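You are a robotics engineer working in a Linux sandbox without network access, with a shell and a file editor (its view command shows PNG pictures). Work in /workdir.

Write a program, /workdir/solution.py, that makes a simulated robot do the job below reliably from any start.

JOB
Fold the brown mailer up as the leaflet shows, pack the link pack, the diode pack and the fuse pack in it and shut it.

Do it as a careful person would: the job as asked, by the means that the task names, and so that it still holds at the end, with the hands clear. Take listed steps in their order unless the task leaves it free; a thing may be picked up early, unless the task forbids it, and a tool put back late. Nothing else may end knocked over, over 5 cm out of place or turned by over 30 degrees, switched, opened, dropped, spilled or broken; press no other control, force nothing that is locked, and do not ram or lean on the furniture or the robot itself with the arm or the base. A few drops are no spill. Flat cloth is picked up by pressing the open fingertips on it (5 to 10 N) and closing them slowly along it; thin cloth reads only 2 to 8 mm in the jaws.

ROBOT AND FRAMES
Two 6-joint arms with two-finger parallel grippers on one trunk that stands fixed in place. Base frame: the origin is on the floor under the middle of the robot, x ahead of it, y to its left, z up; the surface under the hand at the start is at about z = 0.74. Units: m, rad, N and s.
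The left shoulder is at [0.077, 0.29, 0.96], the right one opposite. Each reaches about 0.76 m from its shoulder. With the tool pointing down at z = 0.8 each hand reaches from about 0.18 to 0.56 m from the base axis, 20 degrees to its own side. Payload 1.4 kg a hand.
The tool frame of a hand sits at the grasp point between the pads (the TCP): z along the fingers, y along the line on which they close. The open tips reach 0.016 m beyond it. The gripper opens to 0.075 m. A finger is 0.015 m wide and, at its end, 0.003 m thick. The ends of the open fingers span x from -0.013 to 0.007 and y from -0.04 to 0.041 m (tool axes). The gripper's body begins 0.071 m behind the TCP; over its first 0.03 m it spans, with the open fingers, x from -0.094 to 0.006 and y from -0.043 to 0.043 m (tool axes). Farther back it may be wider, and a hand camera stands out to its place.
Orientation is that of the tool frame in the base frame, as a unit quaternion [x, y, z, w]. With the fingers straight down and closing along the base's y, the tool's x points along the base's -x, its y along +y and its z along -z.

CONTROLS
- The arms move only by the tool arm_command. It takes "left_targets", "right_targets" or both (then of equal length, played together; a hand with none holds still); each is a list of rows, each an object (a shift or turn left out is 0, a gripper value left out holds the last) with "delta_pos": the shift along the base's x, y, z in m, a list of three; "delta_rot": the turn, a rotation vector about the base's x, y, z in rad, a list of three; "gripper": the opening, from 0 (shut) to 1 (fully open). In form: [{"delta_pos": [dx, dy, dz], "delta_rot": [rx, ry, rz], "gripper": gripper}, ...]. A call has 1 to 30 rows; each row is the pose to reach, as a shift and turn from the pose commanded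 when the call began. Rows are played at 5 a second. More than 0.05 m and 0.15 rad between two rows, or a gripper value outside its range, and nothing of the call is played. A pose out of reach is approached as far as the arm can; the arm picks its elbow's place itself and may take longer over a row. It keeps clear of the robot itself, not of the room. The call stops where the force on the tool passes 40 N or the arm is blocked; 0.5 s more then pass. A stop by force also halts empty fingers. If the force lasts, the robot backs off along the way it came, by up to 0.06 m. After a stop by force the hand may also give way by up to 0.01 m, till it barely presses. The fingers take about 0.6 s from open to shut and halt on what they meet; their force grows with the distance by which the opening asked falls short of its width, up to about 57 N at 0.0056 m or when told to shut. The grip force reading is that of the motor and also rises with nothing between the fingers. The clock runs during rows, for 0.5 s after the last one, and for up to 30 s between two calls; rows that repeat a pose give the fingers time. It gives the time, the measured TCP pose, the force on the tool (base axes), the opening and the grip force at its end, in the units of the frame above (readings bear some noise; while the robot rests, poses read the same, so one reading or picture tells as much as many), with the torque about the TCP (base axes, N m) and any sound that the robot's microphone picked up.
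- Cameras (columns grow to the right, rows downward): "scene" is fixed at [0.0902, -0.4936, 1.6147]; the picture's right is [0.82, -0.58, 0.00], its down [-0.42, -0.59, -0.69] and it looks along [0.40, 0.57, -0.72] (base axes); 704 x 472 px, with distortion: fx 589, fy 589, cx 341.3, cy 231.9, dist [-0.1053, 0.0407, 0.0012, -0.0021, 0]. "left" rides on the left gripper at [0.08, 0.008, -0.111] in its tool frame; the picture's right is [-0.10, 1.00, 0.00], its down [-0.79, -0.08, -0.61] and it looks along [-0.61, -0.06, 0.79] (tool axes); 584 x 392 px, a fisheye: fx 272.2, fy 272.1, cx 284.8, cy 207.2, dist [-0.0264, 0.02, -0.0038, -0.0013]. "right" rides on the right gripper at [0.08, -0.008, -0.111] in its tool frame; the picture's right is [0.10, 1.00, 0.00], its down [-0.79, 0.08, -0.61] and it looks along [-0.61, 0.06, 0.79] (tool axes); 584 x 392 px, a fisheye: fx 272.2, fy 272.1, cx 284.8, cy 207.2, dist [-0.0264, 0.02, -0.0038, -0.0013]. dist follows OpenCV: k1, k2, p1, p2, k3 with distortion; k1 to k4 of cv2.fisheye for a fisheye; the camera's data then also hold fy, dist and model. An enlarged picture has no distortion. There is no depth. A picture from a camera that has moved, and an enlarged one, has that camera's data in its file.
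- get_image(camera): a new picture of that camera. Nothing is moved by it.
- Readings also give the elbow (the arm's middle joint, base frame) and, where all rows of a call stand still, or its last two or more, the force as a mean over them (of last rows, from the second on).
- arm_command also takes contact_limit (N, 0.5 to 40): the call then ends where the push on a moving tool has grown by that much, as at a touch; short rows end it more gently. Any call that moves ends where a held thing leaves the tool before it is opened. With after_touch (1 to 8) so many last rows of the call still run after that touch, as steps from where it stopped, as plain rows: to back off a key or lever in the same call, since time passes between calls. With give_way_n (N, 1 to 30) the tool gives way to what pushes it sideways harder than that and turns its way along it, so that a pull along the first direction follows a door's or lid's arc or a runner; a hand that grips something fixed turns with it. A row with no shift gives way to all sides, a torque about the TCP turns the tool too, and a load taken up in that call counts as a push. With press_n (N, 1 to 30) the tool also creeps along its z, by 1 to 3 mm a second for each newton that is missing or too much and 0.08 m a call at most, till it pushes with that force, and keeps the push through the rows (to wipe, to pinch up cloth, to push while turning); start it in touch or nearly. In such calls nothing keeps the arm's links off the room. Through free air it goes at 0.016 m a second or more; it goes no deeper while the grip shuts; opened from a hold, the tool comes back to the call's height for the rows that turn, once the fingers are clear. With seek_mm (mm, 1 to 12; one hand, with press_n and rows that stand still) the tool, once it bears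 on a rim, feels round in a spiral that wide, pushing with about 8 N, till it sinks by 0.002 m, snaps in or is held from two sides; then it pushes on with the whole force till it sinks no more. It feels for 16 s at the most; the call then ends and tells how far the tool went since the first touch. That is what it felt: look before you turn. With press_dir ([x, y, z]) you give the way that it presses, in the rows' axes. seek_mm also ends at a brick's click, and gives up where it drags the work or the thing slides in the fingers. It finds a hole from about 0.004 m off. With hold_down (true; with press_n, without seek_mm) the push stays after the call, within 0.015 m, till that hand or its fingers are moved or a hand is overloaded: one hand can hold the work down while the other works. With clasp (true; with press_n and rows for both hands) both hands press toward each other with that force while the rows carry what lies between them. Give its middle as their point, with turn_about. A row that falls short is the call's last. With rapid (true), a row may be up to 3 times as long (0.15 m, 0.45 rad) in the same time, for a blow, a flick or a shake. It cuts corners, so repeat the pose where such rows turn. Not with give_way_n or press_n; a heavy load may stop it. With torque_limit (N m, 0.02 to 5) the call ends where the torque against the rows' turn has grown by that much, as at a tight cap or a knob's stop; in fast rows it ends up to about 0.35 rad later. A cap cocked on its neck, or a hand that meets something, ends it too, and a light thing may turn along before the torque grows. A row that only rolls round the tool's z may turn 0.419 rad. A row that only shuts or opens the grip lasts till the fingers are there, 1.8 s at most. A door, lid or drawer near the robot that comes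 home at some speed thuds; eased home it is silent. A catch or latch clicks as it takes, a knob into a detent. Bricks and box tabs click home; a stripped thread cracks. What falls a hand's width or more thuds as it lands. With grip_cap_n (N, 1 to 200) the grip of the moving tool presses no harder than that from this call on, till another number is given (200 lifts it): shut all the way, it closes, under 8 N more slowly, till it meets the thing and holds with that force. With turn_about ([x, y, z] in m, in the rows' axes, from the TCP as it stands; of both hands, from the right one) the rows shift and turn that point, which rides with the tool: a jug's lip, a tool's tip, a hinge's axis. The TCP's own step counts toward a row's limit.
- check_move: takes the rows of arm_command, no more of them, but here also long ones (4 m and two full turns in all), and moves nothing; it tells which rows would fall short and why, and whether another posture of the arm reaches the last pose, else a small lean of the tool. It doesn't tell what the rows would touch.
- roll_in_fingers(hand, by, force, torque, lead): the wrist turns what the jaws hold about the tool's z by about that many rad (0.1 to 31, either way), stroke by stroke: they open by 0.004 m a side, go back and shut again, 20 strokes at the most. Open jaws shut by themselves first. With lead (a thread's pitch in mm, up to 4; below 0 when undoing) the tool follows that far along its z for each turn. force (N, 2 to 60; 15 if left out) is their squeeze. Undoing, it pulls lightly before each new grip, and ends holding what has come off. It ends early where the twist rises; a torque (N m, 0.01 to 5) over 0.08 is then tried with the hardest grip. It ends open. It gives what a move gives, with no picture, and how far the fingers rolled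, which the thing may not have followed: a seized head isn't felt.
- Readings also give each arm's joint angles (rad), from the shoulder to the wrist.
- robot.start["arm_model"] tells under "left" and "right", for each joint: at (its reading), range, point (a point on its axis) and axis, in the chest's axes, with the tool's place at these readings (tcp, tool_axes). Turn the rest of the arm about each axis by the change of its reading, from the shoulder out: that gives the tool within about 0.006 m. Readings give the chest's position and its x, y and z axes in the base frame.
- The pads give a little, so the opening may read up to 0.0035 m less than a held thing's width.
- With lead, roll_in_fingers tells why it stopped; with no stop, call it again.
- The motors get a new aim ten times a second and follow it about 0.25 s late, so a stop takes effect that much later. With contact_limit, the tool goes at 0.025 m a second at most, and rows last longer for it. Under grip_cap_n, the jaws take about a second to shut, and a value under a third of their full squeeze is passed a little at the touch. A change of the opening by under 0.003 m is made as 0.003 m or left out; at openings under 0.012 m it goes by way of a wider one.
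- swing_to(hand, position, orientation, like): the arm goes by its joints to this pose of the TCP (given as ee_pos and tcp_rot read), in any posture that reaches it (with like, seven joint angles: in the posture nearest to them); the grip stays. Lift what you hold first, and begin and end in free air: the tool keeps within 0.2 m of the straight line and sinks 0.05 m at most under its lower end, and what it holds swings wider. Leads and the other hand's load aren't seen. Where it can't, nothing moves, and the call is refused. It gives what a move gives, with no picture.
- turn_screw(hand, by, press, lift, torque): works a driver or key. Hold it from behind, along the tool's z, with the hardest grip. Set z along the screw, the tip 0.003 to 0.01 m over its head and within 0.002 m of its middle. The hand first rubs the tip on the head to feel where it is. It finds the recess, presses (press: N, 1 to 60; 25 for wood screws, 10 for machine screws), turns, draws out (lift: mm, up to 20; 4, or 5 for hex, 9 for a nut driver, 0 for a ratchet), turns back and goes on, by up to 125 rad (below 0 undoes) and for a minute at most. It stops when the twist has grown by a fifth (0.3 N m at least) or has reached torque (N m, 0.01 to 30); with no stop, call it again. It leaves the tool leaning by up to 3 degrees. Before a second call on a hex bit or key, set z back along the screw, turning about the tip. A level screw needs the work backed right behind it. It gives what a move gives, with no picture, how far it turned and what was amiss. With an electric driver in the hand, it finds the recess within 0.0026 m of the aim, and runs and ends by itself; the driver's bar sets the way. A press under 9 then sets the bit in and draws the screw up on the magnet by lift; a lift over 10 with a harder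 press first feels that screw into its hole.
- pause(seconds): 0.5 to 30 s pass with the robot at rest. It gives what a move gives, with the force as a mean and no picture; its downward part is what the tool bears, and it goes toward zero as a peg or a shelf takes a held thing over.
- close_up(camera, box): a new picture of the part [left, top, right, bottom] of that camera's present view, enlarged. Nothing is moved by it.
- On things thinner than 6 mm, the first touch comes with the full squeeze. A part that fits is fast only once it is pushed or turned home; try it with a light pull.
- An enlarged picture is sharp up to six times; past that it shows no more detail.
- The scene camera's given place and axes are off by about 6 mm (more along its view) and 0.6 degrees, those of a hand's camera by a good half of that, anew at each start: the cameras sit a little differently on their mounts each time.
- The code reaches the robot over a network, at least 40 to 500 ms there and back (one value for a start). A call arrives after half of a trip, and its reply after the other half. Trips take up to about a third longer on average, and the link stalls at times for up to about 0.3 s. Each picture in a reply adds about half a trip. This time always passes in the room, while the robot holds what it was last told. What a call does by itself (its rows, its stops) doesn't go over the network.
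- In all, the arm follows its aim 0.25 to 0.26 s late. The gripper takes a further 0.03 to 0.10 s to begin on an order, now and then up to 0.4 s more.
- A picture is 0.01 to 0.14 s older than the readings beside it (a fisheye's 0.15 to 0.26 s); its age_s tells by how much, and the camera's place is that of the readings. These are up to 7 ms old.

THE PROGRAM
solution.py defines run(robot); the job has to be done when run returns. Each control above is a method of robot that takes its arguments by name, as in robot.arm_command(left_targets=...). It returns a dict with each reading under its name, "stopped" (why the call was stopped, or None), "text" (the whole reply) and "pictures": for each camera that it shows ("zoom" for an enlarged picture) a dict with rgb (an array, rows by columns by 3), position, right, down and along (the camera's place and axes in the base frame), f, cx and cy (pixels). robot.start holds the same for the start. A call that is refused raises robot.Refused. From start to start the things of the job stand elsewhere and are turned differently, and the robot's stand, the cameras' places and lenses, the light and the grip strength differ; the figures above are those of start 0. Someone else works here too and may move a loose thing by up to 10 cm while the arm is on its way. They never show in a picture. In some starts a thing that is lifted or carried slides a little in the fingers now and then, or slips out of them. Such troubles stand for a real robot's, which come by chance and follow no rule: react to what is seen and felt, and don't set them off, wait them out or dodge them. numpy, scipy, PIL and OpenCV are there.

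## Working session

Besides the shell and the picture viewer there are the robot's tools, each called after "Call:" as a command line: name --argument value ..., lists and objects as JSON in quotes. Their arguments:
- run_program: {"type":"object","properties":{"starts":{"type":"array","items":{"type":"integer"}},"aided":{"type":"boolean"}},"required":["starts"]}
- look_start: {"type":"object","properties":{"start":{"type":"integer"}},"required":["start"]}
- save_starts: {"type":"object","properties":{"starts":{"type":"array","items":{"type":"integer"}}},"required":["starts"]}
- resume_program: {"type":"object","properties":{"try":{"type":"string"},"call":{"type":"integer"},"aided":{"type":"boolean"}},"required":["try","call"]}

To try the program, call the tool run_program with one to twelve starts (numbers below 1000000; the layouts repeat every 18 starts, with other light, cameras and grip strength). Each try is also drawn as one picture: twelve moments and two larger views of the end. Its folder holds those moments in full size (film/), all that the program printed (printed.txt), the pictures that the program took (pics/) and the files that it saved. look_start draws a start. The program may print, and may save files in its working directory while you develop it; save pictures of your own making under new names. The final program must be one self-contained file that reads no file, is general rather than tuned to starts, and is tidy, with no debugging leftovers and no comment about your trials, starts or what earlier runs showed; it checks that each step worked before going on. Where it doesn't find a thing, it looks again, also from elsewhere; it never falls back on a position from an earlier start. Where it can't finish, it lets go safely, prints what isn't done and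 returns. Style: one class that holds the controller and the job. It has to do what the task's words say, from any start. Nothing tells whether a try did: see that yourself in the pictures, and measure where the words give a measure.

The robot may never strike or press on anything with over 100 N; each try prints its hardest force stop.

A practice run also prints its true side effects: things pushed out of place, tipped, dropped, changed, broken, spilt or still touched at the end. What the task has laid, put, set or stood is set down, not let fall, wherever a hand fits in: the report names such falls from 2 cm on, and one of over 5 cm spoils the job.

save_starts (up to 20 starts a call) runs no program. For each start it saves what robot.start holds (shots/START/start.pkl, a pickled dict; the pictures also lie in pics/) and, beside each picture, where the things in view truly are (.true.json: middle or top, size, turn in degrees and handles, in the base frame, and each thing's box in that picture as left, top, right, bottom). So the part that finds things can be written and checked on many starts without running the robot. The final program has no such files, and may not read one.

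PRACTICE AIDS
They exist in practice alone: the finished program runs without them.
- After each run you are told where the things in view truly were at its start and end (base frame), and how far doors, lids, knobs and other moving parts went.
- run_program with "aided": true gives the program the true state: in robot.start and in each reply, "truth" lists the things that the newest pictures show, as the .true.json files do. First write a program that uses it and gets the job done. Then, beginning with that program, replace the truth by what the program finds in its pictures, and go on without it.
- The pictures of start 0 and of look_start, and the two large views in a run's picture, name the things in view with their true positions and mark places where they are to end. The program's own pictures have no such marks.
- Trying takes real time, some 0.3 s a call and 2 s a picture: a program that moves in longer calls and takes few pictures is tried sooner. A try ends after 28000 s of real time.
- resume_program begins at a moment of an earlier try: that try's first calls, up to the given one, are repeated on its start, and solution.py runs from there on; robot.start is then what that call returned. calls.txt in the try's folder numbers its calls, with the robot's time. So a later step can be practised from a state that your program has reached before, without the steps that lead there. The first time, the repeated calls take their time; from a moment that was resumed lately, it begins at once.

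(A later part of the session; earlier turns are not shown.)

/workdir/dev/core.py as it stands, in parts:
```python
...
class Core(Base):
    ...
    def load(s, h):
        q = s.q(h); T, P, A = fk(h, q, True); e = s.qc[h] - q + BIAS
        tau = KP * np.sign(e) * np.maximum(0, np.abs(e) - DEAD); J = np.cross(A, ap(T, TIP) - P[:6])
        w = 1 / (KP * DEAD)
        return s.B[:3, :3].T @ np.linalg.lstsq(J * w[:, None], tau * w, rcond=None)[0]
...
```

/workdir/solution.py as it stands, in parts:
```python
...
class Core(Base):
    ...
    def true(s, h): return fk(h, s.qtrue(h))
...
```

```bash
cd /workdir; cat dev/dry.py dev/plan.py; cat dev/p.sh dev/mont.py; ls shots/0 shots/0/pics; cat shots/0/pics/*scene*.true.json | head -c 2500
```

```text
"""offline helpers: fake robot, clearance, viewer"""
import sys,json,os
exec(open('/workdir/dev/lib.py').read()); exec(open('/workdir/dev/core.py').read()); exec(open('/workdir/dev/shape.py').read())
from scipy.spatial import ConvexHull
def boxpts(x0,x1,y0,y1,z0,z1): return np.array([(x,y,z) for x in(x0,x1) for y in(y0,y1) for z in(z0,z1)])
def cyl(a,b,r):
    a=np.array(a,float);b=np.array(b,float);d=(b-a)/np.linalg.norm(b-a);u=np.cross(d,[.3,.5,.81]);u/=np.linalg.norm(u);v=np.cross(d,u)
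    c=np.array([r*(np.cos(t)*u+np.sin(t)*v) for t in np.arange(10)*np.pi/5]); return np.vstack([a+c,b+c])
def toolparts(g):
    w=.0375*g; out=[]
    for sg in(1,-1):
        lv=[(.016,-.005,.003),(-.01,-.027,.007),(-.035,-.05,.018),(-.052,-.085,.026),(-.066,-.094,.026)]
        for a,b in zip(lv,lv[1:]):
            out.append(np.array([(x,sg*(w+y),z) for z,x0,t in(a,b) for x in(x0,.007) for y in(0,t)]))
    out+=[boxpts(-.094,.007,-.043,.043,-.087,-.066),boxpts(-.091,-.072,-.015,.015,-.107,-.087),cyl([-.044,0,-.087],[-.044,0,-.2],.0285),cyl([-.02,0,-.121],[.08,0,-.121],.005),boxpts(.073,.101,-.016,.016,-.135,-.107)]
    return out
def armparts(h,q,g):
    T,P,A=fk(h,q,True); sg=1 if h=='left' else -1; o=A[4]*sg
    up=rod(A[2],-np.arctan2(.06,.245)*-1)@(P[3]-P[2]); up/=np.linalg.norm(up)
    return [ap(T,p) for p in toolparts(g)]+[cyl(P[4]-.008*o,P[4]+.057*o,.034),cyl(P[3]-.035*A[3],P[3]+.035*A[3],.035),cyl(P[3],P[3]-.25*up,.033),cyl(P[2]-.04*A[2],P[2]+.04*A[2],.04),cyl(P[1],P[2],.035)]
def cloud(parts,step=.008):
    out=[]
    for p in parts:
        for tri in p[ConvexHull(p).simplices]:
            n=int(max(np.linalg.norm(tri-np.roll(tri,1,0),axis=1))/step)+1
            w=np.array([(i,j,n-i-j) for i in range(n+1) for j in range(n+1-i)])/n; out.append(w@tri)
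    out=np.vstack(out); return out[np.unique(np.round(out/(step*.6)).astype(int),axis=0,return_index=True)[1]]
from scipy.spatial import cKDTree
_tc={}
def toolcloud(g,step=.003):
    k=(round(g,2),step)
    if k not in _tc: _tc[k]=cloud(toolparts(g),step)
    return _tc[k]
def armcloud(h,q,g):
    parts=armparts(h,q,g)[-5:]; c=[]
    for p in parts:
        for t in np.linspace(0,1,max(2,int(np.linalg.norm(p[0]-p[10])/.02))): c.append(p[:10]*(1-t)+p[10:]*t)
        c.append([p[:10].mean(0),p[10:].mean(0)])
    return np.vstack([ap(fk(h,q),toolcloud(g,.012))]+c)
def gap(ql,qr,gl=0,gr=0): return cKDTree(armcloud('left',ql,gl)).query(armcloud('right',qr,gr))[0].min()
def paneldist(T,g,ang):
    """distance tool(T in box frame) to each panel surface, mm"""
    C=ap(T,toolcloud(g)); F=frames(ang); out={}
    for n in PANELS:
        X=ap(inv(F[n]),C); poly=corners(n)[:,:2]; e=np.roll(poly,-1,0)-poly; nr=np.c_[e[:,1],-e[:,0]]/np.linalg.norm(e,axis=1)[:,None]
        nr*=np.sign(((poly-poly.mean(0))*nr).sum(1))[:,None]
        d=(X[:,:2]@nr.T-(poly*nr).sum(1)).max(1); dz=np.abs(X[:,2]-.0015)-.0015
        out[n]=1000*(np.hypot(np.maximum(d,0),np.maximum(dz,0))+np.minimum(np.maximum(d,dz),0)).min()
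    return out
_pn={}
for n in PANELS:
    poly=corners(n)[:,:2]; e=np.roll(poly,-1,0)-poly; nr=np.c_[e[:,1],-e[:,0]]/np.linalg.norm(e,axis=1)[:,None]
    nr*=np.sign(((poly-poly.mean(0))*nr).sum(1))[:,None]; _pn[n]=(nr,(poly*nr).sum(1))
def pdist(C,F,n):
    X=ap(inv(F[n]),C); nr,c=_pn[n]; d=(X[:,:2]@nr.T-c).max(1); dz=np.abs(X[:,2]-.0015)-.0015
    return 1000*(np.hypot(np.maximum(d,0),np.maximum(dz,0))+np.minimum(np.maximum(d,dz),0))
def render(B,ang,arms,views=((180,25),(-90,15),(180,89)),size=420,half=.2,ctr=(0,0,.08),label=''):
    solids=[]
    F=frames(ang)
    for n in PANELS: solids.append((ap(F[n],np.vstack([corners(n,0),corners(n,3)])),(200,150,90)))
    for h,(q,g) in arms.items():
        for p in armparts(h,q,g)[:-2]: solids.append((ap(inv(B),p),(90,110,200) if h=='left' else (200,90,90)))
    ims=[]
    for az,el in views:
        d=-np.array([np.cos(el*D)*np.cos(az*D),np.cos(el*D)*np.sin(az*D),np.sin(el*D)]); r=np.cross(d,[0,0,1]);r/=np.linalg.norm(r);dn=np.cross(d,r)
        im=np.full((size,size,3),235,np.uint8); zb=np.full((size,size),9.); k=size/2/half
        for p,col in solids:
            H=ConvexHull(p); X=(p-ctr)@np.c_[r,dn,d]; uv=X[:,:2]*k+size/2
            for sim,eq in zip(H.simplices,H.equations):
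                c=eq[:3]@d
                if c>-1e-3: continue
                t=uv[sim]; x0,y0=np.clip(np.floor(t.min(0)).astype(int),0,size); x1,y1=np.clip(np.ceil(t.max(0)).astype(int)+1,0,size)
                if x1<=x0 or y1<=y0: continue
                m=np.zeros((y1-y0,x1-x0),np.uint8); cv2.fillConvexPoly(m,np.round((t-[x0,y0])*16).astype(np.int32),1,shift=4)
                yy,xx=np.mgrid[y0:y1,x0:x1]; z=np.clip(X[sim[0],2]-((xx-t[0,0])*(eq[:3]@r)+(yy-t[0,1])*(eq[:3]@dn))/k/c,X[sim,2].min(),X[sim,2].max())
                w=(m>0)&(z<zb[y0:y1,x0:x1]); zb[y0:y1,x0:x1][w]=z[w]; im[y0:y1,x0:x1][w]=np.array(col)*(.7+.3*(eq[:3]@[-.5,.3,.81]))
        e=(np.abs(cv2.Laplacian(zb,cv2.CV_64F))>.004); im[e]=im[e]//2
        cv2.putText(im,label,(4,14),0,.45,(0,0,0)); ims.append(im)
    return np.hstack(ims)
class Refused(Exception): pass
class Fake:
    Refused=Refused
    def __init__(s,n,truth=None):
        s.start=pickle.load(open(f'/workdir/shots/{n}/start.pkl','rb')); T={}
        for c in['scene','left','right']:
            for t in json.load(open(f'/workdir/shots/{n}/pics/000_{c}.true.json'))['things']: T[t['name']]=t
        s.truth=list(T.values()); s.start['truth']=s.truth; s.q={h:np.delete(s.start[h+'_joint angles'],2) for h in HANDS}; s.c={h:fk(h,s.q[h]) for h in HANDS}; s.qc=dict(s.q); s.g={h:1 for h in HANDS}; s.t=0; s.warned=-9
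    def reply(s):
        r=dict(stopped=None,text='',t=round(s.t,1),truth=s.truth,pictures={})
        for h in HANDS:
            T=fk(h,s.q[h]); r.update({h+'_ee_pos':T[:3,3].tolist(),h+'_tcp_rot':Rot.from_matrix(T[:3,:3]).as_quat().tolist(),h+'_joint angles':np.insert(s.q[h],2,0).tolist(),h+'_grip_width':s.g[h]*.075,h+'_contact_force':[0,0,0],h+'_wrist_torque':[0,0,0],h+'_finger_force':0})
        return r
    def goto(s,h,T):
        s.qc[h],e=ik(h,T,s.qc[h]); s.q[h]=np.clip(s.q[h],s.qc[h]+BIAS-DEAD,s.qc[h]+BIAS+DEAD)
        if e>-.02: print('  !! unreachable',h,s.qc[h])
        c=np.vstack(armparts(h,s.qc[h],s.g[h])[:-2]); d=np.maximum(c[:,0]-.16,c[:,2]-.87).min()
        if d<.005 and s.t-s.warned>2: s.warned=s.t; print(f'  !! deck {h} {d*1000:.0f} t={s.t:.1f}')
    def check(s):
        g=gap(s.q['left'],s.q['right'],s.g['left'],s.g['right'])
        if g<.02: print(f'  !! arm gap {g*1000:.0f} t={s.t:.1f}')
    def watch(s,c,aims):
        N=len(next(iter(aims.values()))); worst=(9,0)
        for i in sorted({*range(N-1,-1,-3)}):
            a={h:aims[h][i] if h in aims else (c.qa[h],c.grip[h]) for h in HANDS}; worst=min(worst,(gap(a['left'][0],a['right'][0],a['left'][1],a['right'][1]),i))
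            for h in aims:
                z=np.vstack(armparts(h,*a[h])[4:-2])[8*4:,2].min()-.74
                if a[h][0][2]>2.7: print(f'  !! elbow {h} {a[h][0][2]:.2f} call {c.n+1} row {i}')
                if z<.012: print(f'  !! table {h} {z*1000:.0f} call {c.n+1} row {i}')
        if 'left' in aims:
            y=max((np.vstack(armparts('left',*a))[:,1].max()-c.B[1,3],i) for i,a in enumerate(aims['left']))
            if y[0]>.385: print(f'  !! wall {y[0]*1000:.0f} call {c.n+1} row {y[1]}/{N}')
        ang=getattr(c,'ang',None)
        if ang is not None:
            F=frames(ang)
            for h in aims:
                d={}
                for i in range(N-1,-1,-2):
                    q,g=aims[h][i]; T=fk(h,q); L=toolcloud(g,.006); P=armparts(h,q,g)[-5:-2]
                    C=ap(inv(c.B),np.vstack([ap(T,L[L[:,2]<-.016]),cloud(P,.015)]))
                    for n in PANELS:
                        if n not in getattr(c,'held',()): d[n]=min(d.get(n,(99,0)),(round(pdist(C,F,n).min()),i))
                d={n:v for n,v in d.items() if v[0]<7}
                if d: print(f'  .. near {h} call {c.n+1} /{N}',d)
        if worst[0]<.033: print(f'  !! aimed gap {worst[0]*1000:.0f} call {c.n+1} row {worst[1]}/{N}')
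    def swing_to(s,hand,position,orientation,like=None):
        s.c[hand]=pose(position,Rot.from_quat(orientation).as_matrix()); s.qc[hand]=np.delete(like,2); s.goto(hand,s.c[hand]); s.t+=2; s.check(); return s.reply()
    def arm_command(s,left_targets=None,right_targets=None,**kw):
        rows={h:x for h,x in zip(HANDS,(left_targets,right_targets)) if x}; c0=dict(s.c); N=len(next(iter(rows.values())))
        for i in range(N):
            for h in rows:
                r=rows[h][i]; T=pose(c0[h][:3,3]+r['delta_pos'],rv(r['delta_rot'])@c0[h][:3,:3])
                assert np.linalg.norm(T[:3,3]-s.c[h][:3,3])<=.05 and np.linalg.norm(log(T[:3,:3]@s.c[h][:3,:3].T))<=.15
                s.c[h]=T; s.goto(h,T); s.g[h]=r.get('gripper',s.g[h])
            s.t+=.2
            if i%4==3 or i==N-1: s.check()
        s.t+=.8; return s.reply()
    def pause(s,seconds): s.t+=seconds; return s.reply()
    def get_image(s,camera): r=s.reply(); r['pictures']={camera:s.start['pictures'][camera]}; return r
    def close_up(s,camera,box): r=s.reply(); r['pictures']={'zoom':s.start['pictures'][camera]}; return r
if __name__=='__main__':
    os.makedirs('/tmp/dry',exist_ok=True); os.chdir('/tmp/dry')
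    ns={}; exec(open('/workdir/solution.py').read(),ns); f=Fake(int(sys.argv[1]))
    if len(sys.argv)<3: ns['Core'].tell=lambda *a,**k:None
    st=ns.get('STATE')
    if st: f.q={h:np.delete(st['r'][h+'_joint angles'],2) for h in HANDS}; f.qc=dict(st['qc']); f.c=dict(st['cmd']); f.g=dict(st['grip']); f.truth=list(st['truth'].values()); f.start=dict(f.reply(),pictures=f.start['pictures'])
    ns['run'](f); print('dry ok, t=',round(f.t))
src=open('/workdir/dev/dry.py').read(); exec(src[:src.index("if __name__")])
import itertools
_pn={}
for n in PANELS:
    poly=corners(n)[:,:2]; e=np.roll(poly,-1,0)-poly; nr=np.c_[e[:,1],-e[:,0]]/np.linalg.norm(e,axis=1)[:,None]
    nr*=np.sign(((poly-poly.mean(0))*nr).sum(1))[:,None]; _pn[n]=(nr,(poly*nr).sum(1))
def pdist(C,F,n):
    X=ap(inv(F[n]),C); nr,c=_pn[n]; d=(X[:,:2]@nr.T-c).max(1); dz=np.abs(X[:,2]-.0015)-.0015
    return 1000*(np.hypot(np.maximum(d,0),np.maximum(dz,0))+np.minimum(np.maximum(d,dz),0))
def BOX(x,y,yaw=0): return pose([x,y,.74],rz(yaw))
def reach(h,T,B,g=0):
    """joint margin (rad), deck margin (mm), arm-to-table (mm), q"""
    q,e=ik(h,B@T); m=min(-e,2.75-q[2]+.1); c=np.vstack(armparts(h,q,g)[:-2])
    return m,1000*np.maximum(c[:,0]-.165,c[:,2]-.875).min(),1000*(c[-68:,2].min()-.74),q
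def clear(T,g,ang,skip=(),near=.03,step=.006):
    """(distance to panels, name), table height of non-tip parts"""
    L=toolcloud(g,step); C=ap(T,L); F=frames(ang); far=L[:,2]<.016-near; best=(999,'')
    for n in PANELS:
        d=pdist(C[far] if n in skip else C,F,n).min(); best=min(best,(round(d),n))
    return best,1000*C[L[:,2]<-.04,2].min()
def face(F,x,y,ang,flip):
    """grip on a panel at flat point x,y (mm), fingers pointing along flat direction ang (deg); tip at that point"""
    z=np.array([np.cos(ang*D),np.sin(ang*D),0]); yy=np.array([0,0,flip]); R=np.c_[np.cross(yy,z),yy,z]
    return F@pose(np.array([x,y,1.5])/1000-R@TIP,R)
def worst(h,Ts,Bs,g=0):
    r=np.array([reach(h,T,BOX(*B),g)[:3] for T in Ts for B in Bs]); return r.min(0)
def summary(h,Ts,Bs,g=0):
    out=[]
    for B in Bs:
        r=np.array([reach(h,T,BOX(*B),g)[:3] for T in Ts]); out.append(f"{r[:,0].min():5.2f}"+('d%d'%r[:,1].min() if r[:,1].min()<8 else '')+('t%d'%r[:,2].min() if r[:,2].min()<25 else ''))
    return ' '.join(f'{o:9s}' for o in out)
def score(h,Ts,Bs,g=0):
    r=worst(h,Ts,Bs,g); return min(r[0],(r[1]-0)/100,(r[2]-15)/100)
def pinch(P,axis,rho,yaw,tx,ty,w,side):
    T=hand(P,yaw,tx,ty,at=np.array([.001,side*w/2,.016])); R=rod(axis,rho*D); return pose(P-R@P,R)@T
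def through(T,g,ang,names,side=-1,near=.012,m=.006,step=.006):
    """clearance (mm) of the tool from the outer (side=-1) face of panels; negative = pokes through"""
    L=toolcloud(g,step); C=ap(T,L[L[:,2]<.016-near]); F=frames(ang); best=(99,'')
    for n in names:
        X=ap(inv(F[n]),C); nr,c=_pn[n]; d=(X[:,:2]@nr.T-c).max(1)<m
        if d.any(): best=min(best,(round(1000*((side*(X[d,2]-.0015)).min()-.0015)),n))
    return best
exec(open("/workdir/dev/chain.py").read())
def armclear(h,T,B,g,ang,skip=('floor',),near=.02):
    q,e=ik(h,B@T); L=toolcloud(g,.004); C=np.vstack([ap(T,L[L[:,2]<.016-near]),ap(inv(B),cloud(armparts(h,q,g)[-5:-2],.008))]); F=frames(ang)
    return min((round(pdist(C,F,n).min()),n) for n in PANELS if n not in skip)
def armgap(TL,TR,B,gl=0,gr=0): return round(1000*gap(ik('left',B@TL)[0],ik('right',B@TR)[0],gl,gr))
#!/bin/bash
sed 's/ \(lfe\|rfe\|lbe\|rbe\|low\|row\|lwt\|rwt\|liw\|riw\|fw\|bw\)=[0-9-]*//g' /workdir/runs/$1*/printed.txt | head -${2:-200}
import sys,glob
from PIL import Image,ImageDraw
out=sys.argv[1]; cols=int(sys.argv[2]); sc=float(sys.argv[3]); fs=sys.argv[4:]
ims=[Image.open(f).convert('RGB') for f in fs]
w=int(max(i.width for i in ims)*sc); h=int(max(i.height for i in ims)*sc)
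W=Image.new('RGB',(w*cols,h*((len(ims)+cols-1)//cols)))
for k,(i,f) in enumerate(zip(ims,fs)):
    i=i.resize((int(i.width*sc),int(i.height*sc)),Image.LANCZOS); ImageDraw.Draw(i).text((3,3),f.split('/')[-1][:-4],fill=(255,255,0))
    W.paste(i,((k%cols)*w,(k//cols)*h))
W.save('/workdir/pics/'+out+'.png')
shots/0:
pics
start.pkl

shots/0/pics:
000_left.json
000_left.png
000_left.true.json
000_right.json
000_right.png
000_right.true.json
000_scene.json
000_scene.png
000_scene.true.json
{"time_s": 0.0, "things": [{"name": "brown mailer", "centre": [0.42, 0.045, 0.741], "size": [0.206, 0.113, 0.003], "yaw": -96.0, "tilt": 0, "foot_top_z": [0.74, 0.743], "box": [261, 265, 370, 371]}, {"name": "link pack", "centre": [0.505, -0.244, 0.748], "size": [0.085, 0.04, 0.017], "yaw": 4.0, "tilt": 0, "foot_top_z": [0.74, 0.757], "box": [454, 381, 474, 391]}, {"name": "brown mailer inside", "top": [0.424, 0.045, 0.743], "size": [0.162, 0.086], "yaw": -96.0}, {"name": "diode pack", "centre": [0.607, -0.185, 0.748], "size": [0.085, 0.045, 0.017], "yaw": 57.0, "tilt": 0, "foot_top_z": [0.74, 0.757], "box": [459, 326, 496, 374]}, {"name": "fuse pack", "centre": [0.552, 0.317, 0.748], "size": [0.082, 0.032, 0.017], "yaw": -154.0, "tilt": 0, "foot_top_z": [0.74, 0.757], "box": [285, 185, 311, 217]}, {"name": "brown mailer left front ear", "centre": [0.346, 0.178, 0.741], "handles": [[0.352, 0.197, 0.741]], "moves": "turns", "axis": [0.99, -0.1, 0.0], "pivot": [0.341, 0.154, 0.741], "now": -0.0, "shut_open": [90.0, 0.0], "box": [227, 271, 260, 301]}, {"name": "brown mailer front wall", "centre": [0.332, 0.054, 0.741], "moves": "turns", "axis": [0.1, 0.99, 0.0], "pivot": [0.364, 0.051, 0.741], "now": 0.0, "shut_open": [90.0, 0.0], "box": [230, 289, 311, 381]}, {"name": "brown mailer left outer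 wall", "centre": [0.434, 0.181, 0.741], "moves": "turns", "axis": [0.99, -0.1, 0.0], "pivot": [0.431, 0.148, 0.741], "now": -0.0, "shut_open": [90.0, 0.0], "box": [247, 243, 314, 287]}, {"name": "brown mailer left wall top", "centre": [0.438, 0.216, 0.741], "moves": "turns", "axis": [0.99, -0.1, 0.0], "pivot": [0.437, 0.213, 0.741], "now": 0.0, "shut_open": [90.0, 0.0], "box": [248, 242, 297, 263]}, {"name": "brown mailer left inner wall", "centre": [0.441, 0.251, 0.741], "handles": [[0.444, 0.275, 0.741]], "moves": "turns", "axis": [0.99, -0.1, 0.0], "pivot": [0.438, 0.219, 0.741], "now": 0.0, "shut_open": [90.0, 0.0], "box": [241, 223, 297, 262]}, {"name": "brown mailer right front ear", "centre": [0.321, -0.07, 0.741], "handles": [[0.322, -0.09, 0.741]], "moves": "turns", "axis": [-0.99, 0.1, 0.0], "pivot": [0.321, -0.045, 0.741], "now": -0.0, "shut_open": [90.0, 0.0], "box": [288, 370, 320, 389]}, {"name": "two-stud strip", "centre": [0.36, -0.405, 0.745], "size": [0.042, 0.014, 0.01], "yaw": -5.0, "tilt": 0, "foot_top_z": [0.74, 0.75]}, {"name": "brown mailer left back ear", "centre": [0.52, 0.161, 0.741], "handles": [[0.518, 0.18, 0.741]], "moves": "turns", "axis"
```

```bash
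cd /workdir; python3 dev/mont.py m1 3 0.75 shots/0/pics/000_scene.png shots/0/pics/000_left.png shots/0/pics/000_right.png shots/5/pics/000_scene.png shots/5/pics/000_left.png shots/5/pics/000_right.png shots/11/pics/000_scene.png shots/11/pics/000_left.png shots/11/pics/000_right.png; ls runs/052_start0 runs/051_start0 runs/005_start0 | head -80; python3 - <<'E'
import pickle
s=pickle.load(open('/workdir/shots/0/start.pkl','rb'))
print(s.keys()); 
for k,p in s['pictures'].items(): print(k,{a:(b if a!='rgb' else b.shape) for a,b in p.items()})
for n in range(18):
    s=pickle.load(open(f'/workdir/shots/{n}/start.pkl','rb')); print(n,s['left_ee_pos'],s['right_ee_pos'],[round(x,2) for x in s['pictures']['scene']['position']],s['chest position'] if 'chest position' in s else '')
E
```

```text
runs/005_start0:
calls.txt
film
film.png
fits.pkl
left00.pkl
left00.png
left01.pkl
left01.png
left02.pkl
left02.png
left03.pkl
left03.png
left04.pkl
left04.png
left05.pkl
left05.png
left06.pkl
left06.png
left07.pkl
left07.png
left08.pkl
left08.png
left09.pkl
left09.png
left10.pkl
left10.png
left11.pkl
left11.png
left12.pkl
left12.png
left13.pkl
left13.png
left14.pkl
left14.png
left15.pkl
left15.png
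log.pkl
pics
printed.txt
right00.pkl
right00.png
right01.pkl
right01.png
right02.pkl
right02.png
right03.pkl
right03.png
right04.pkl
right04.png
right05.pkl
right05.png
right06.pkl
right06.png
right07.pkl
right07.png
right08.pkl
right08.png
right09.pkl
right09.png
right10.pkl
right10.png
right11.pkl
right11.png
right12.pkl
right12.png
right13.pkl
right13.png
right14.pkl
right14.png
right15.pkl
right15.png
solution.py

runs/051_start0:
calls.txt
film
film.png
flaps.pkl
flaps.png
dict_keys(['stopped', 'text', 't', 'left_ee_pos', 'left_tcp_rot', 'left_contact_force', 'left_wrist_torque', 'left_grip_width', 'left_finger_force', 'left_joint angles', 'left_elbow', 'right_ee_pos', 'right_tcp_rot', 'right_contact_force', 'right_wrist_torque', 'right_grip_width', 'right_finger_force', 'right_joint angles', 'right_elbow', 'chest position', 'chest axes', 'pictures', 'arm_model'])
scene {'position': array([ 0.0902, -0.4936,  1.6147]), 'right': array([ 0.816 , -0.5781,  0.    ]), 'down': array([-0.4167, -0.5882, -0.6931]), 'along': array([ 0.4007,  0.5655, -0.7208]), 'f': 589.0, 'cx': 341.3, 'cy': 231.9, 'fy': 589.0, 'dist': array([-0.1053,  0.0407,  0.0012, -0.0021,  0.    ]), 'model': 'radial', 'age_s': 0.054, 'rgb': (472, 704, 3)}
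right {'position': array([ 0.1857, -0.468 ,  1.1298]), 'right': array([-8.390e-02,  9.965e-01,  1.000e-04]), 'down': array([0.7936, 0.0668, 0.6047]), 'along': array([ 0.6026,  0.0508, -0.7964]), 'f': 272.2, 'cx': 284.8, 'cy': 207.2, 'fy': 272.1, 'dist': array([-0.0264,  0.02  , -0.0038, -0.0013]), 'model': 'fisheye', 'age_s': 0.214, 'rgb': (392, 584, 3)}
left {'position': array([0.2273, 0.1351, 1.0607]), 'right': array([ 0.1141,  0.9934, -0.0135]), 'down': array([ 0.7881, -0.0823,  0.6099]), 'along': array([ 0.6048, -0.0802, -0.7924]), 'f': 272.2, 'cx': 284.8, 'cy': 207.2, 'fy': 272.1, 'dist': array([-0.0264,  0.02  , -0.0038, -0.0013]), 'model': 'fisheye', 'age_s': 0.206, 'rgb': (392, 584, 3)}
0 [0.3071, 0.1254, 0.9497] [0.2652, -0.462, 1.0189] [np.float64(0.09), np.float64(-0.49), np.float64(1.61)] [0.0, 0.0001, 0.9601]
1 [0.3104, 0.121, 0.9502] [0.2968, -0.151, 0.9984] [np.float64(0.1), np.float64(-0.75), np.float64(1.33)] [-0.0, -0.0003, 0.9601]
2 [0.3608, 0.16, 0.9503] [0.346, -0.4974, 0.9495] [np.float64(0.2), np.float64(-0.77), np.float64(1.57)] [-0.0001, -0.0001, 0.96]
3 [0.3075, 0.1252, 0.9817] [0.3579, -0.1633, 0.9497] [np.float64(-0.3), np.float64(-0.72), np.float64(2.19)] [-0.0, -0.0, 0.96]
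4 [0.3083, 0.1311, 1.0013] [0.3141, -0.1049, 0.9825] [np.float64(0.2), np.float64(-0.64), np.float64(1.35)] [0.0001, -0.0001, 0.96]
5 [0.3461, 0.1893, 0.9491] [0.2697, -0.0458, 0.9813] [np.float64(0.11), np.float64(-0.11), np.float64(1.73)] [-0.0, -0.0, 0.96]
6 [0.3173, 0.2377, 0.9489] [0.3664, -0.458, 0.9474] [np.float64(0.07), np.float64(-0.5), np.float64(1.61)] [-0.0, -0.0002, 0.96]
7 [0.3452, 0.2593, 0.9488] [0.3669, -0.46, 0.9519] [np.float64(-0.09), np.float64(-0.8), np.float64(1.79)] [-0.0, 0.0, 0.96]
8 [0.309, 0.1208, 0.9495] [0.3075, -0.5412, 0.952] [np.float64(0.14), np.float64(-0.43), np.float64(1.77)] [0.0001, -0.0001, 0.9599]
9 [0.2608, 0.0741, 1.0134] [0.2443, -0.4839, 1.0002] [np.float64(0.12), np.float64(-0.36), np.float64(1.75)] [-0.0001, 0.0001, 0.9598]
10 [0.2951, 0.1536, 1.011] [0.2581, -0.0863, 1.0079] [np.float64(0.4), np.float64(-0.65), np.float64(1.42)] [0.0001, 0.0001, 0.9599]
11 [0.3629, 0.1589, 0.9499] [0.336, -0.5091, 0.9512] [np.float64(0.21), np.float64(-0.34), np.float64(1.79)] [0.0001, 0.0, 0.9599]
12 [0.3356, 0.2085, 0.9844] [0.3208, -0.0872, 0.9498] [np.float64(-0.28), np.float64(-0.67), np.float64(2.17)] [0.0001, 0.0, 0.9599]
13 [0.2606, 0.082, 1.0082] [0.3121, -0.1125, 0.9499] [np.float64(0.2), np.float64(-0.54), np.float64(1.53)] [-0.0, 0.0001, 0.9602]
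14 [0.3441, 0.1891, 0.9501] [0.3261, -0.5202, 0.9518] [np.float64(0.28), np.float64(-0.22), np.float64(1.82)] [-0.0, -0.0002, 0.96]
15 [0.3035, 0.1379, 0.9793] [0.3182, -0.0927, 0.95] [np.float64(0.28), np.float64(-0.66), np.float64(1.34)] [0.0001, -0.0001, 0.96]
16 [0.308, 0.1299, 0.9498] [0.3074, -0.1233, 0.9498] [np.float64(-0.05), np.float64(-0.95), np.float64(1.53)] [0.0001, 0.0, 0.9601]
17 [0.3153, 0.1167, 0.9783] [0.2887, -0.1667, 0.9991] [np.float64(0.02), np.float64(-0.69), np.float64(1.41)] [0.0, -0.0001, 0.9599]
```

View /workdir/pics/m1.png

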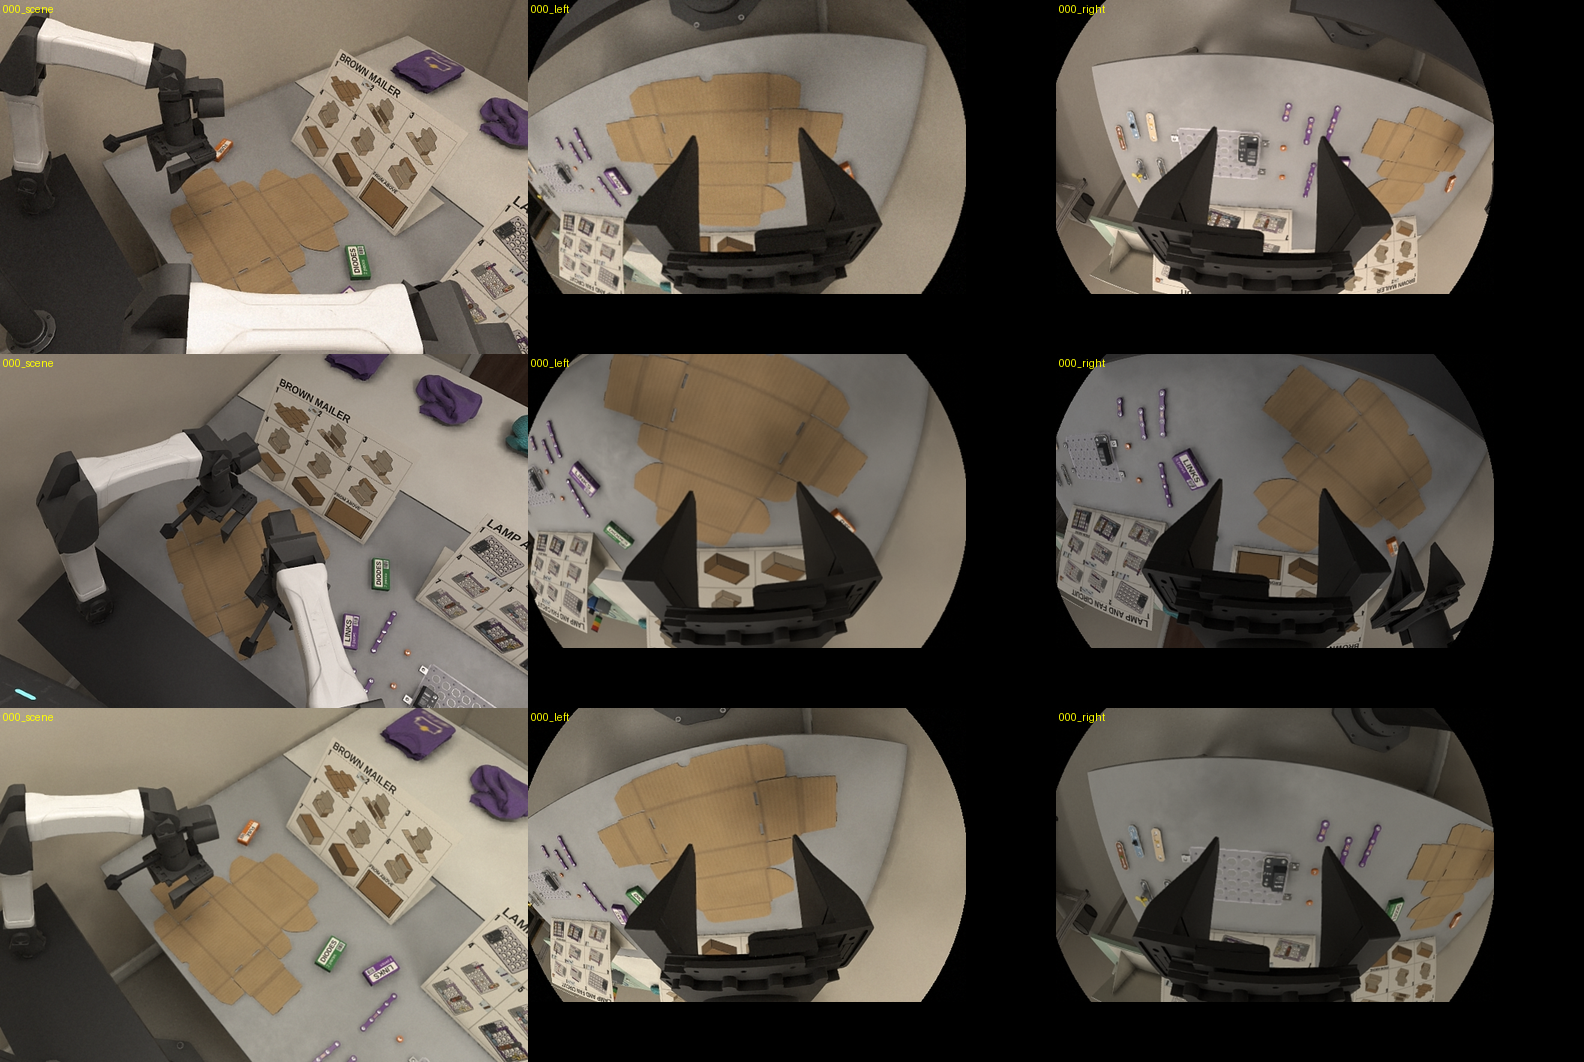

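```bash
cd /workdir; cat dev/e2.py dev/e3.py; tail -30 runs/005_start0/solution.py; python3 - <<'E'
import json,glob
for n in range(18):
    T={}
    for c in ['scene','left','right']:
        for t in json.load(open(f'shots/{n}/pics/000_{c}.true.json'))['things']: T[t['name']]=t
    print(n,T['brown mailer']['foot_top_z'],[ (k,v['centre'][:2]) for k,v in T.items() if 'mailer' not in k and 'pack' not in k and 'centre' in v][:0], [k for k in T if 'mailer' not in k and 'pack' not in k][:3])
E
cat runs/005_start0/calls.txt | tail -3
```

```text
def run(robot):
    s=Base(robot); s.scene=robot.start['pictures']['scene']
    B=s.boxpose()
    def P(x,y,z,R): return B@pose([x,y,z],R)
    RL=rx(-15)@rz(60)@DOWN      # holder: body out to the left
    RR=ry(-15)@rz(-90)@DOWN
    print(RL,RR, ik('left',P(0.02,.075,.02,RL)), ik('right',P(-.14,-.06,.02,RR)))
    s.swing('left',P(0.02,.075,.12,RL)); s.swing('right',P(-.14,-.06,.12,RR)); s.show()
    s.go(left=(P(0.02,.075,.04,RL),0),right=(P(-.14,-.06,.04,RR),0),hold=2); s.show()
    s.pic('left','l0'); s.pic('right','r0')
    for z in [.025,.02,.015,.01,.005,0,-.005]:
        s.go(left=P(0.02,.075,z,RL),right=P(-.14,-.06,max(z,.005),RR),hold=2); s.show(str(z))
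    s.zoom(ap(B,[-.06,0,.02]),.11,'a0')
    for x in [-.13,-.125,-.12,-.115,-.11]:
        s.go(right=P(x,-.06,.006,RR),hold=2); s.show(str(x),['right']); s.angles()
    s.pic('right','r1')
    s.zoom(ap(B,[-.06,0,.02]),.11,'a1')
    for z in [.012,.018,.024]:
        s.go(right=P(-.11,-.06,z,RR),hold=2); s.show(str(z),['right']); s.angles()
    s.zoom(ap(B,[-.06,0,.02]),.11,'a2');s.pic('right','r2')
def run(robot):
    s=Base(robot); s.scene=robot.start['pictures']['scene']
    B=s.boxpose(); rng=np.random.default_rng(int(B[0,3]*1000))
    park={'left':pose([.30,.28,1.0],DOWN),'right':pose([.30,-.34,1.0],DOWN)}
    s.swing('right',park['right'])
    for h in HANDS:
        sg=1 if h=='left' else -1
        k=0
        while k<16:
            R=rx(-sg*rng.uniform(-15,35))@ry(rng.uniform(-35,15))@rz(rng.uniform(-100,100))@DOWN
            T=B@pose([rng.uniform(-.08,.16),sg*rng.uniform(-.05,.13),rng.uniform(.06,.14)],R)
            q,e=ik(h,T)
            if e>1e-4 or (q-LO).min()<.15 or (HI-q).min()<.15 or ap(T,[-.04,0,-.2])[1]>B[1,3]+.24 or ap(T,[-.04,0,-.2])[0]<.25: continue
            try: s.swing(h,T)
            except robot.Refused as e:
                print('refused',e); continue
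            s.note('swing '+h)
            s.go(**{h:(T,1 if k%4==0 else 0)},hold=2); s.note('hold '+h)
            if k%2==0:
                for j in range(3):
                    dq=rng.choice([-1,1],6)*np.array([.04,.04,.05,.1,.1,.1])
                    if j==2: dq*=0
                    T2=fk(h,q+dq)
                    if T2[2,3]<.785: continue
                    s.go(**{h:T2},step=.008,turn=.04,hold=2); s.note('step '+h)
            s.pic(h,f'{h}{k:02d}'); k+=1
        s.swing(h,park[h])
    s.save()
    def boxpose(s):
        m = s.truth['brown mailer']; return pose([m['centre'][0], m['centre'][1], .74], rz(m['yaw'] + 90))
def run(robot):
    s=Base(robot); s.scene=robot.start['pictures']['scene']
    B=s.boxpose(); rng=np.random.default_rng(int(B[0,3]*1000))
    park={'left':pose([.30,.28,1.0],DOWN),'right':pose([.30,-.34,1.0],DOWN)}
    s.swing('right',park['right'])
    for h in HANDS:
        sg=1 if h=='left' else -1
        k=0
        while k<16:
            R=rx(-sg*rng.uniform(-15,35))@ry(rng.uniform(-35,15))@rz(rng.uniform(-100,100))@DOWN
            T=B@pose([rng.uniform(-.08,.16),sg*rng.uniform(-.05,.13),rng.uniform(.06,.14)],R)
            q,e=ik(h,T)
            if e>1e-4 or (q-LO).min()<.15 or (HI-q).min()<.15 or ap(T,[-.04,0,-.2])[1]>B[1,3]+.24 or ap(T,[-.04,0,-.2])[0]<.25: continue
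            try: s.swing(h,T)
            except robot.Refused as e:
                print('refused',e); continue
            s.note('swing '+h)
            s.go(**{h:(T,1 if k%4==0 else 0)},hold=2); s.note('hold '+h)
            if k%2==0:
                for j in range(3):
                    dq=rng.choice([-1,1],6)*np.array([.04,.04,.05,.1,.1,.1])
                    if j==2: dq*=0
                    T2=fk(h,q+dq)
                    if T2[2,3]<.785: continue
                    s.go(**{h:T2},step=.008,turn=.04,hold=2); s.note('step '+h)
            s.pic(h,f'{h}{k:02d}'); k+=1
        s.swing(h,park[h])
    s.save()
0 [0.74, 0.743] [] ['two-stud strip', 'three-stud strip']
1 [0.74, 0.743] [] []
2 [0.74, 0.743] [] ['two-stud strip', 'beige fuse', 'orange riser']
3 [0.74, 0.743] [] ['four-stud strip']
4 [0.74, 0.743] [] []
5 [0.74, 0.743] [] []
6 [0.74, 0.743] [] ['two-stud strip', 'beige fuse', 'orange riser']
7 [0.74, 0.743] [] ['two-stud strip', 'beige fuse', 'orange riser']
8 [0.74, 0.743] [] ['two-stud strip', 'orange riser', 'three-stud strip']
9 [0.74, 0.743] [] ['two-stud strip', 'three-stud strip', 'orange riser']
10 [0.74, 0.743] [] []
11 [0.74, 0.743] [] ['two-stud strip', 'three-stud strip', 'orange riser']
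12 [0.74, 0.743] [] ['four-stud strip']
13 [0.74, 0.743] [] ['four-stud strip']
14 [0.74, 0.743] [] ['two-stud strip', 'orange riser', 'three-stud strip']
15 [0.74, 0.743] [] []
16 [0.74, 0.743] [] []
17 [0.74, 0.743] [] []
143 224.1 s arm_command
144 224.3 s get_image
145 226.1 s swing_to
```

```bash
cd /workdir; ls runs/049_start0 runs/051_start0 runs/052_start0 runs/046_start0| grep -v pkl | tr '\n' ' '; python3 dev/mont.py m1 4 0.6 runs/005_start0/left0[0-7].png runs/005_start0/right0[0-7].png
```

```text
runs/046_start0: calls.txt ears2.png film film.png pics printed.txt sidel.png sider.png solution.py text.txt  runs/049_start0: box.png calls.txt film film.png packed.png pics printed.txt solution.py text.txt  runs/051_start0: calls.txt film film.png flaps.png l42.png l57.png pics printed.txt shut.png solution.py text.txt  runs/052_start0: calls.txt film film.png l68.png pics printed.txt shut.png solution.py text.txt 
```

View /workdir/pics/m1.png

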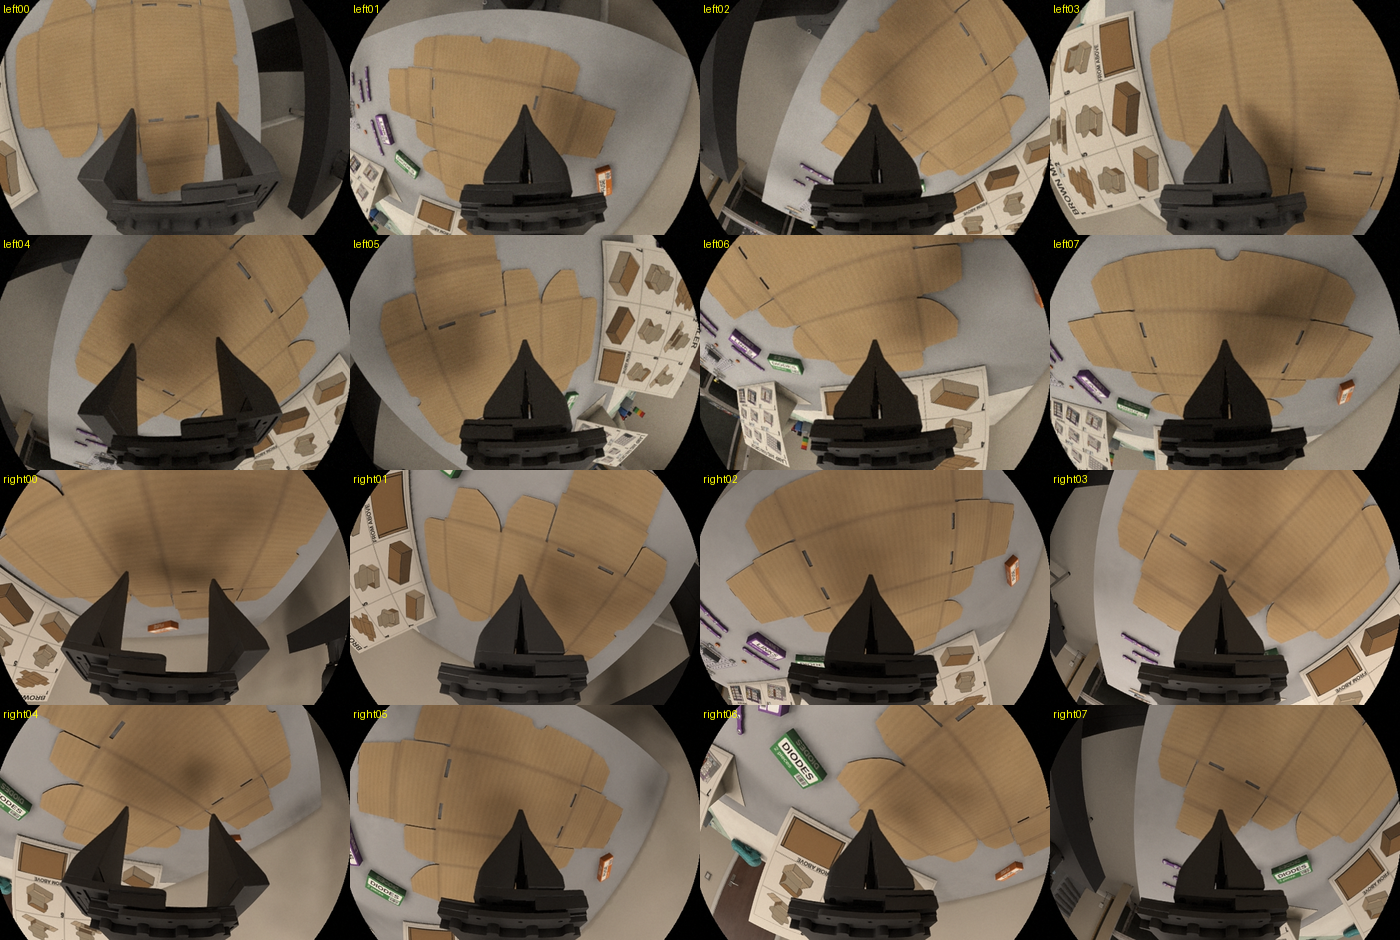

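```bash
cd /workdir; cat dev/lay.py; python3 dev/mont.py m1 3 0.75 shots/1/pics/000_scene.png shots/8/pics/000_scene.png shots/9/pics/000_scene.png shots/1/pics/000_left.png shots/8/pics/000_left.png shots/9/pics/000_left.png
```

```text
import json
exec(open('/workdir/dev/lib.py').read()); exec(open('/workdir/dev/shape.py').read())
def layout(n):
    T={}
    for c in['scene','left','right']:
        for t in json.load(open(f'/workdir/shots/{n}/pics/000_{c}.true.json'))['things']: T[t['name']]=t
    return T
if __name__=='__main__':
    tiles=[]
    for n in range(18):
        T=layout(n); m=T['brown mailer']; k=300
        im=np.full((230,330,3),255,np.uint8); px=lambda P:np.round(np.c_[165-P[:,1]*k,245-P[:,0]*k]).astype(np.int32)
        for B,col in[(pose([m['centre'][0],m['centre'][1],0],rz(m['yaw']+90)),(150,100,40)),(pose([m['centre'][0],m['centre'][1],0]),(190,190,255))][::-1]:
            for p in PANELS: cv2.polylines(im,[px(ap(B,corners(p)))],True,col,1)
        for nm,col in[('link pack',(150,0,200)),('diode pack',(0,160,0)),('fuse pack',(255,120,0))]:
            if nm in T:
                t=T[nm]; s=np.array(t['size'])/2; c=np.array([(s[0],s[1],0),(-s[0],s[1],0),(-s[0],-s[1],0),(s[0],-s[1],0)])
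                cv2.fillPoly(im,[px(ap(pose(t['centre'],rz(t['yaw'])),c))],col)
        for y in(.3,-.3): cv2.circle(im,tuple(px(np.array([[.06,y]]))[0].tolist()),int(.52*k),(200,200,200),1)
        cv2.line(im,(0,int(245-.165*k)),(330,int(245-.165*k)),(0,0,0),1); cv2.putText(im,str(n),(4,14),0,.5,(0,0,0)); im[:,-1]=0; im[-1]=0
        tiles.append(im)
    Image.fromarray(np.vstack([np.hstack(tiles[i:i+5]+[tiles[0]*0]*(5-len(tiles[i:i+5]))) for i in range(0,18,5)])).save('/workdir/pics/lay.png')
```

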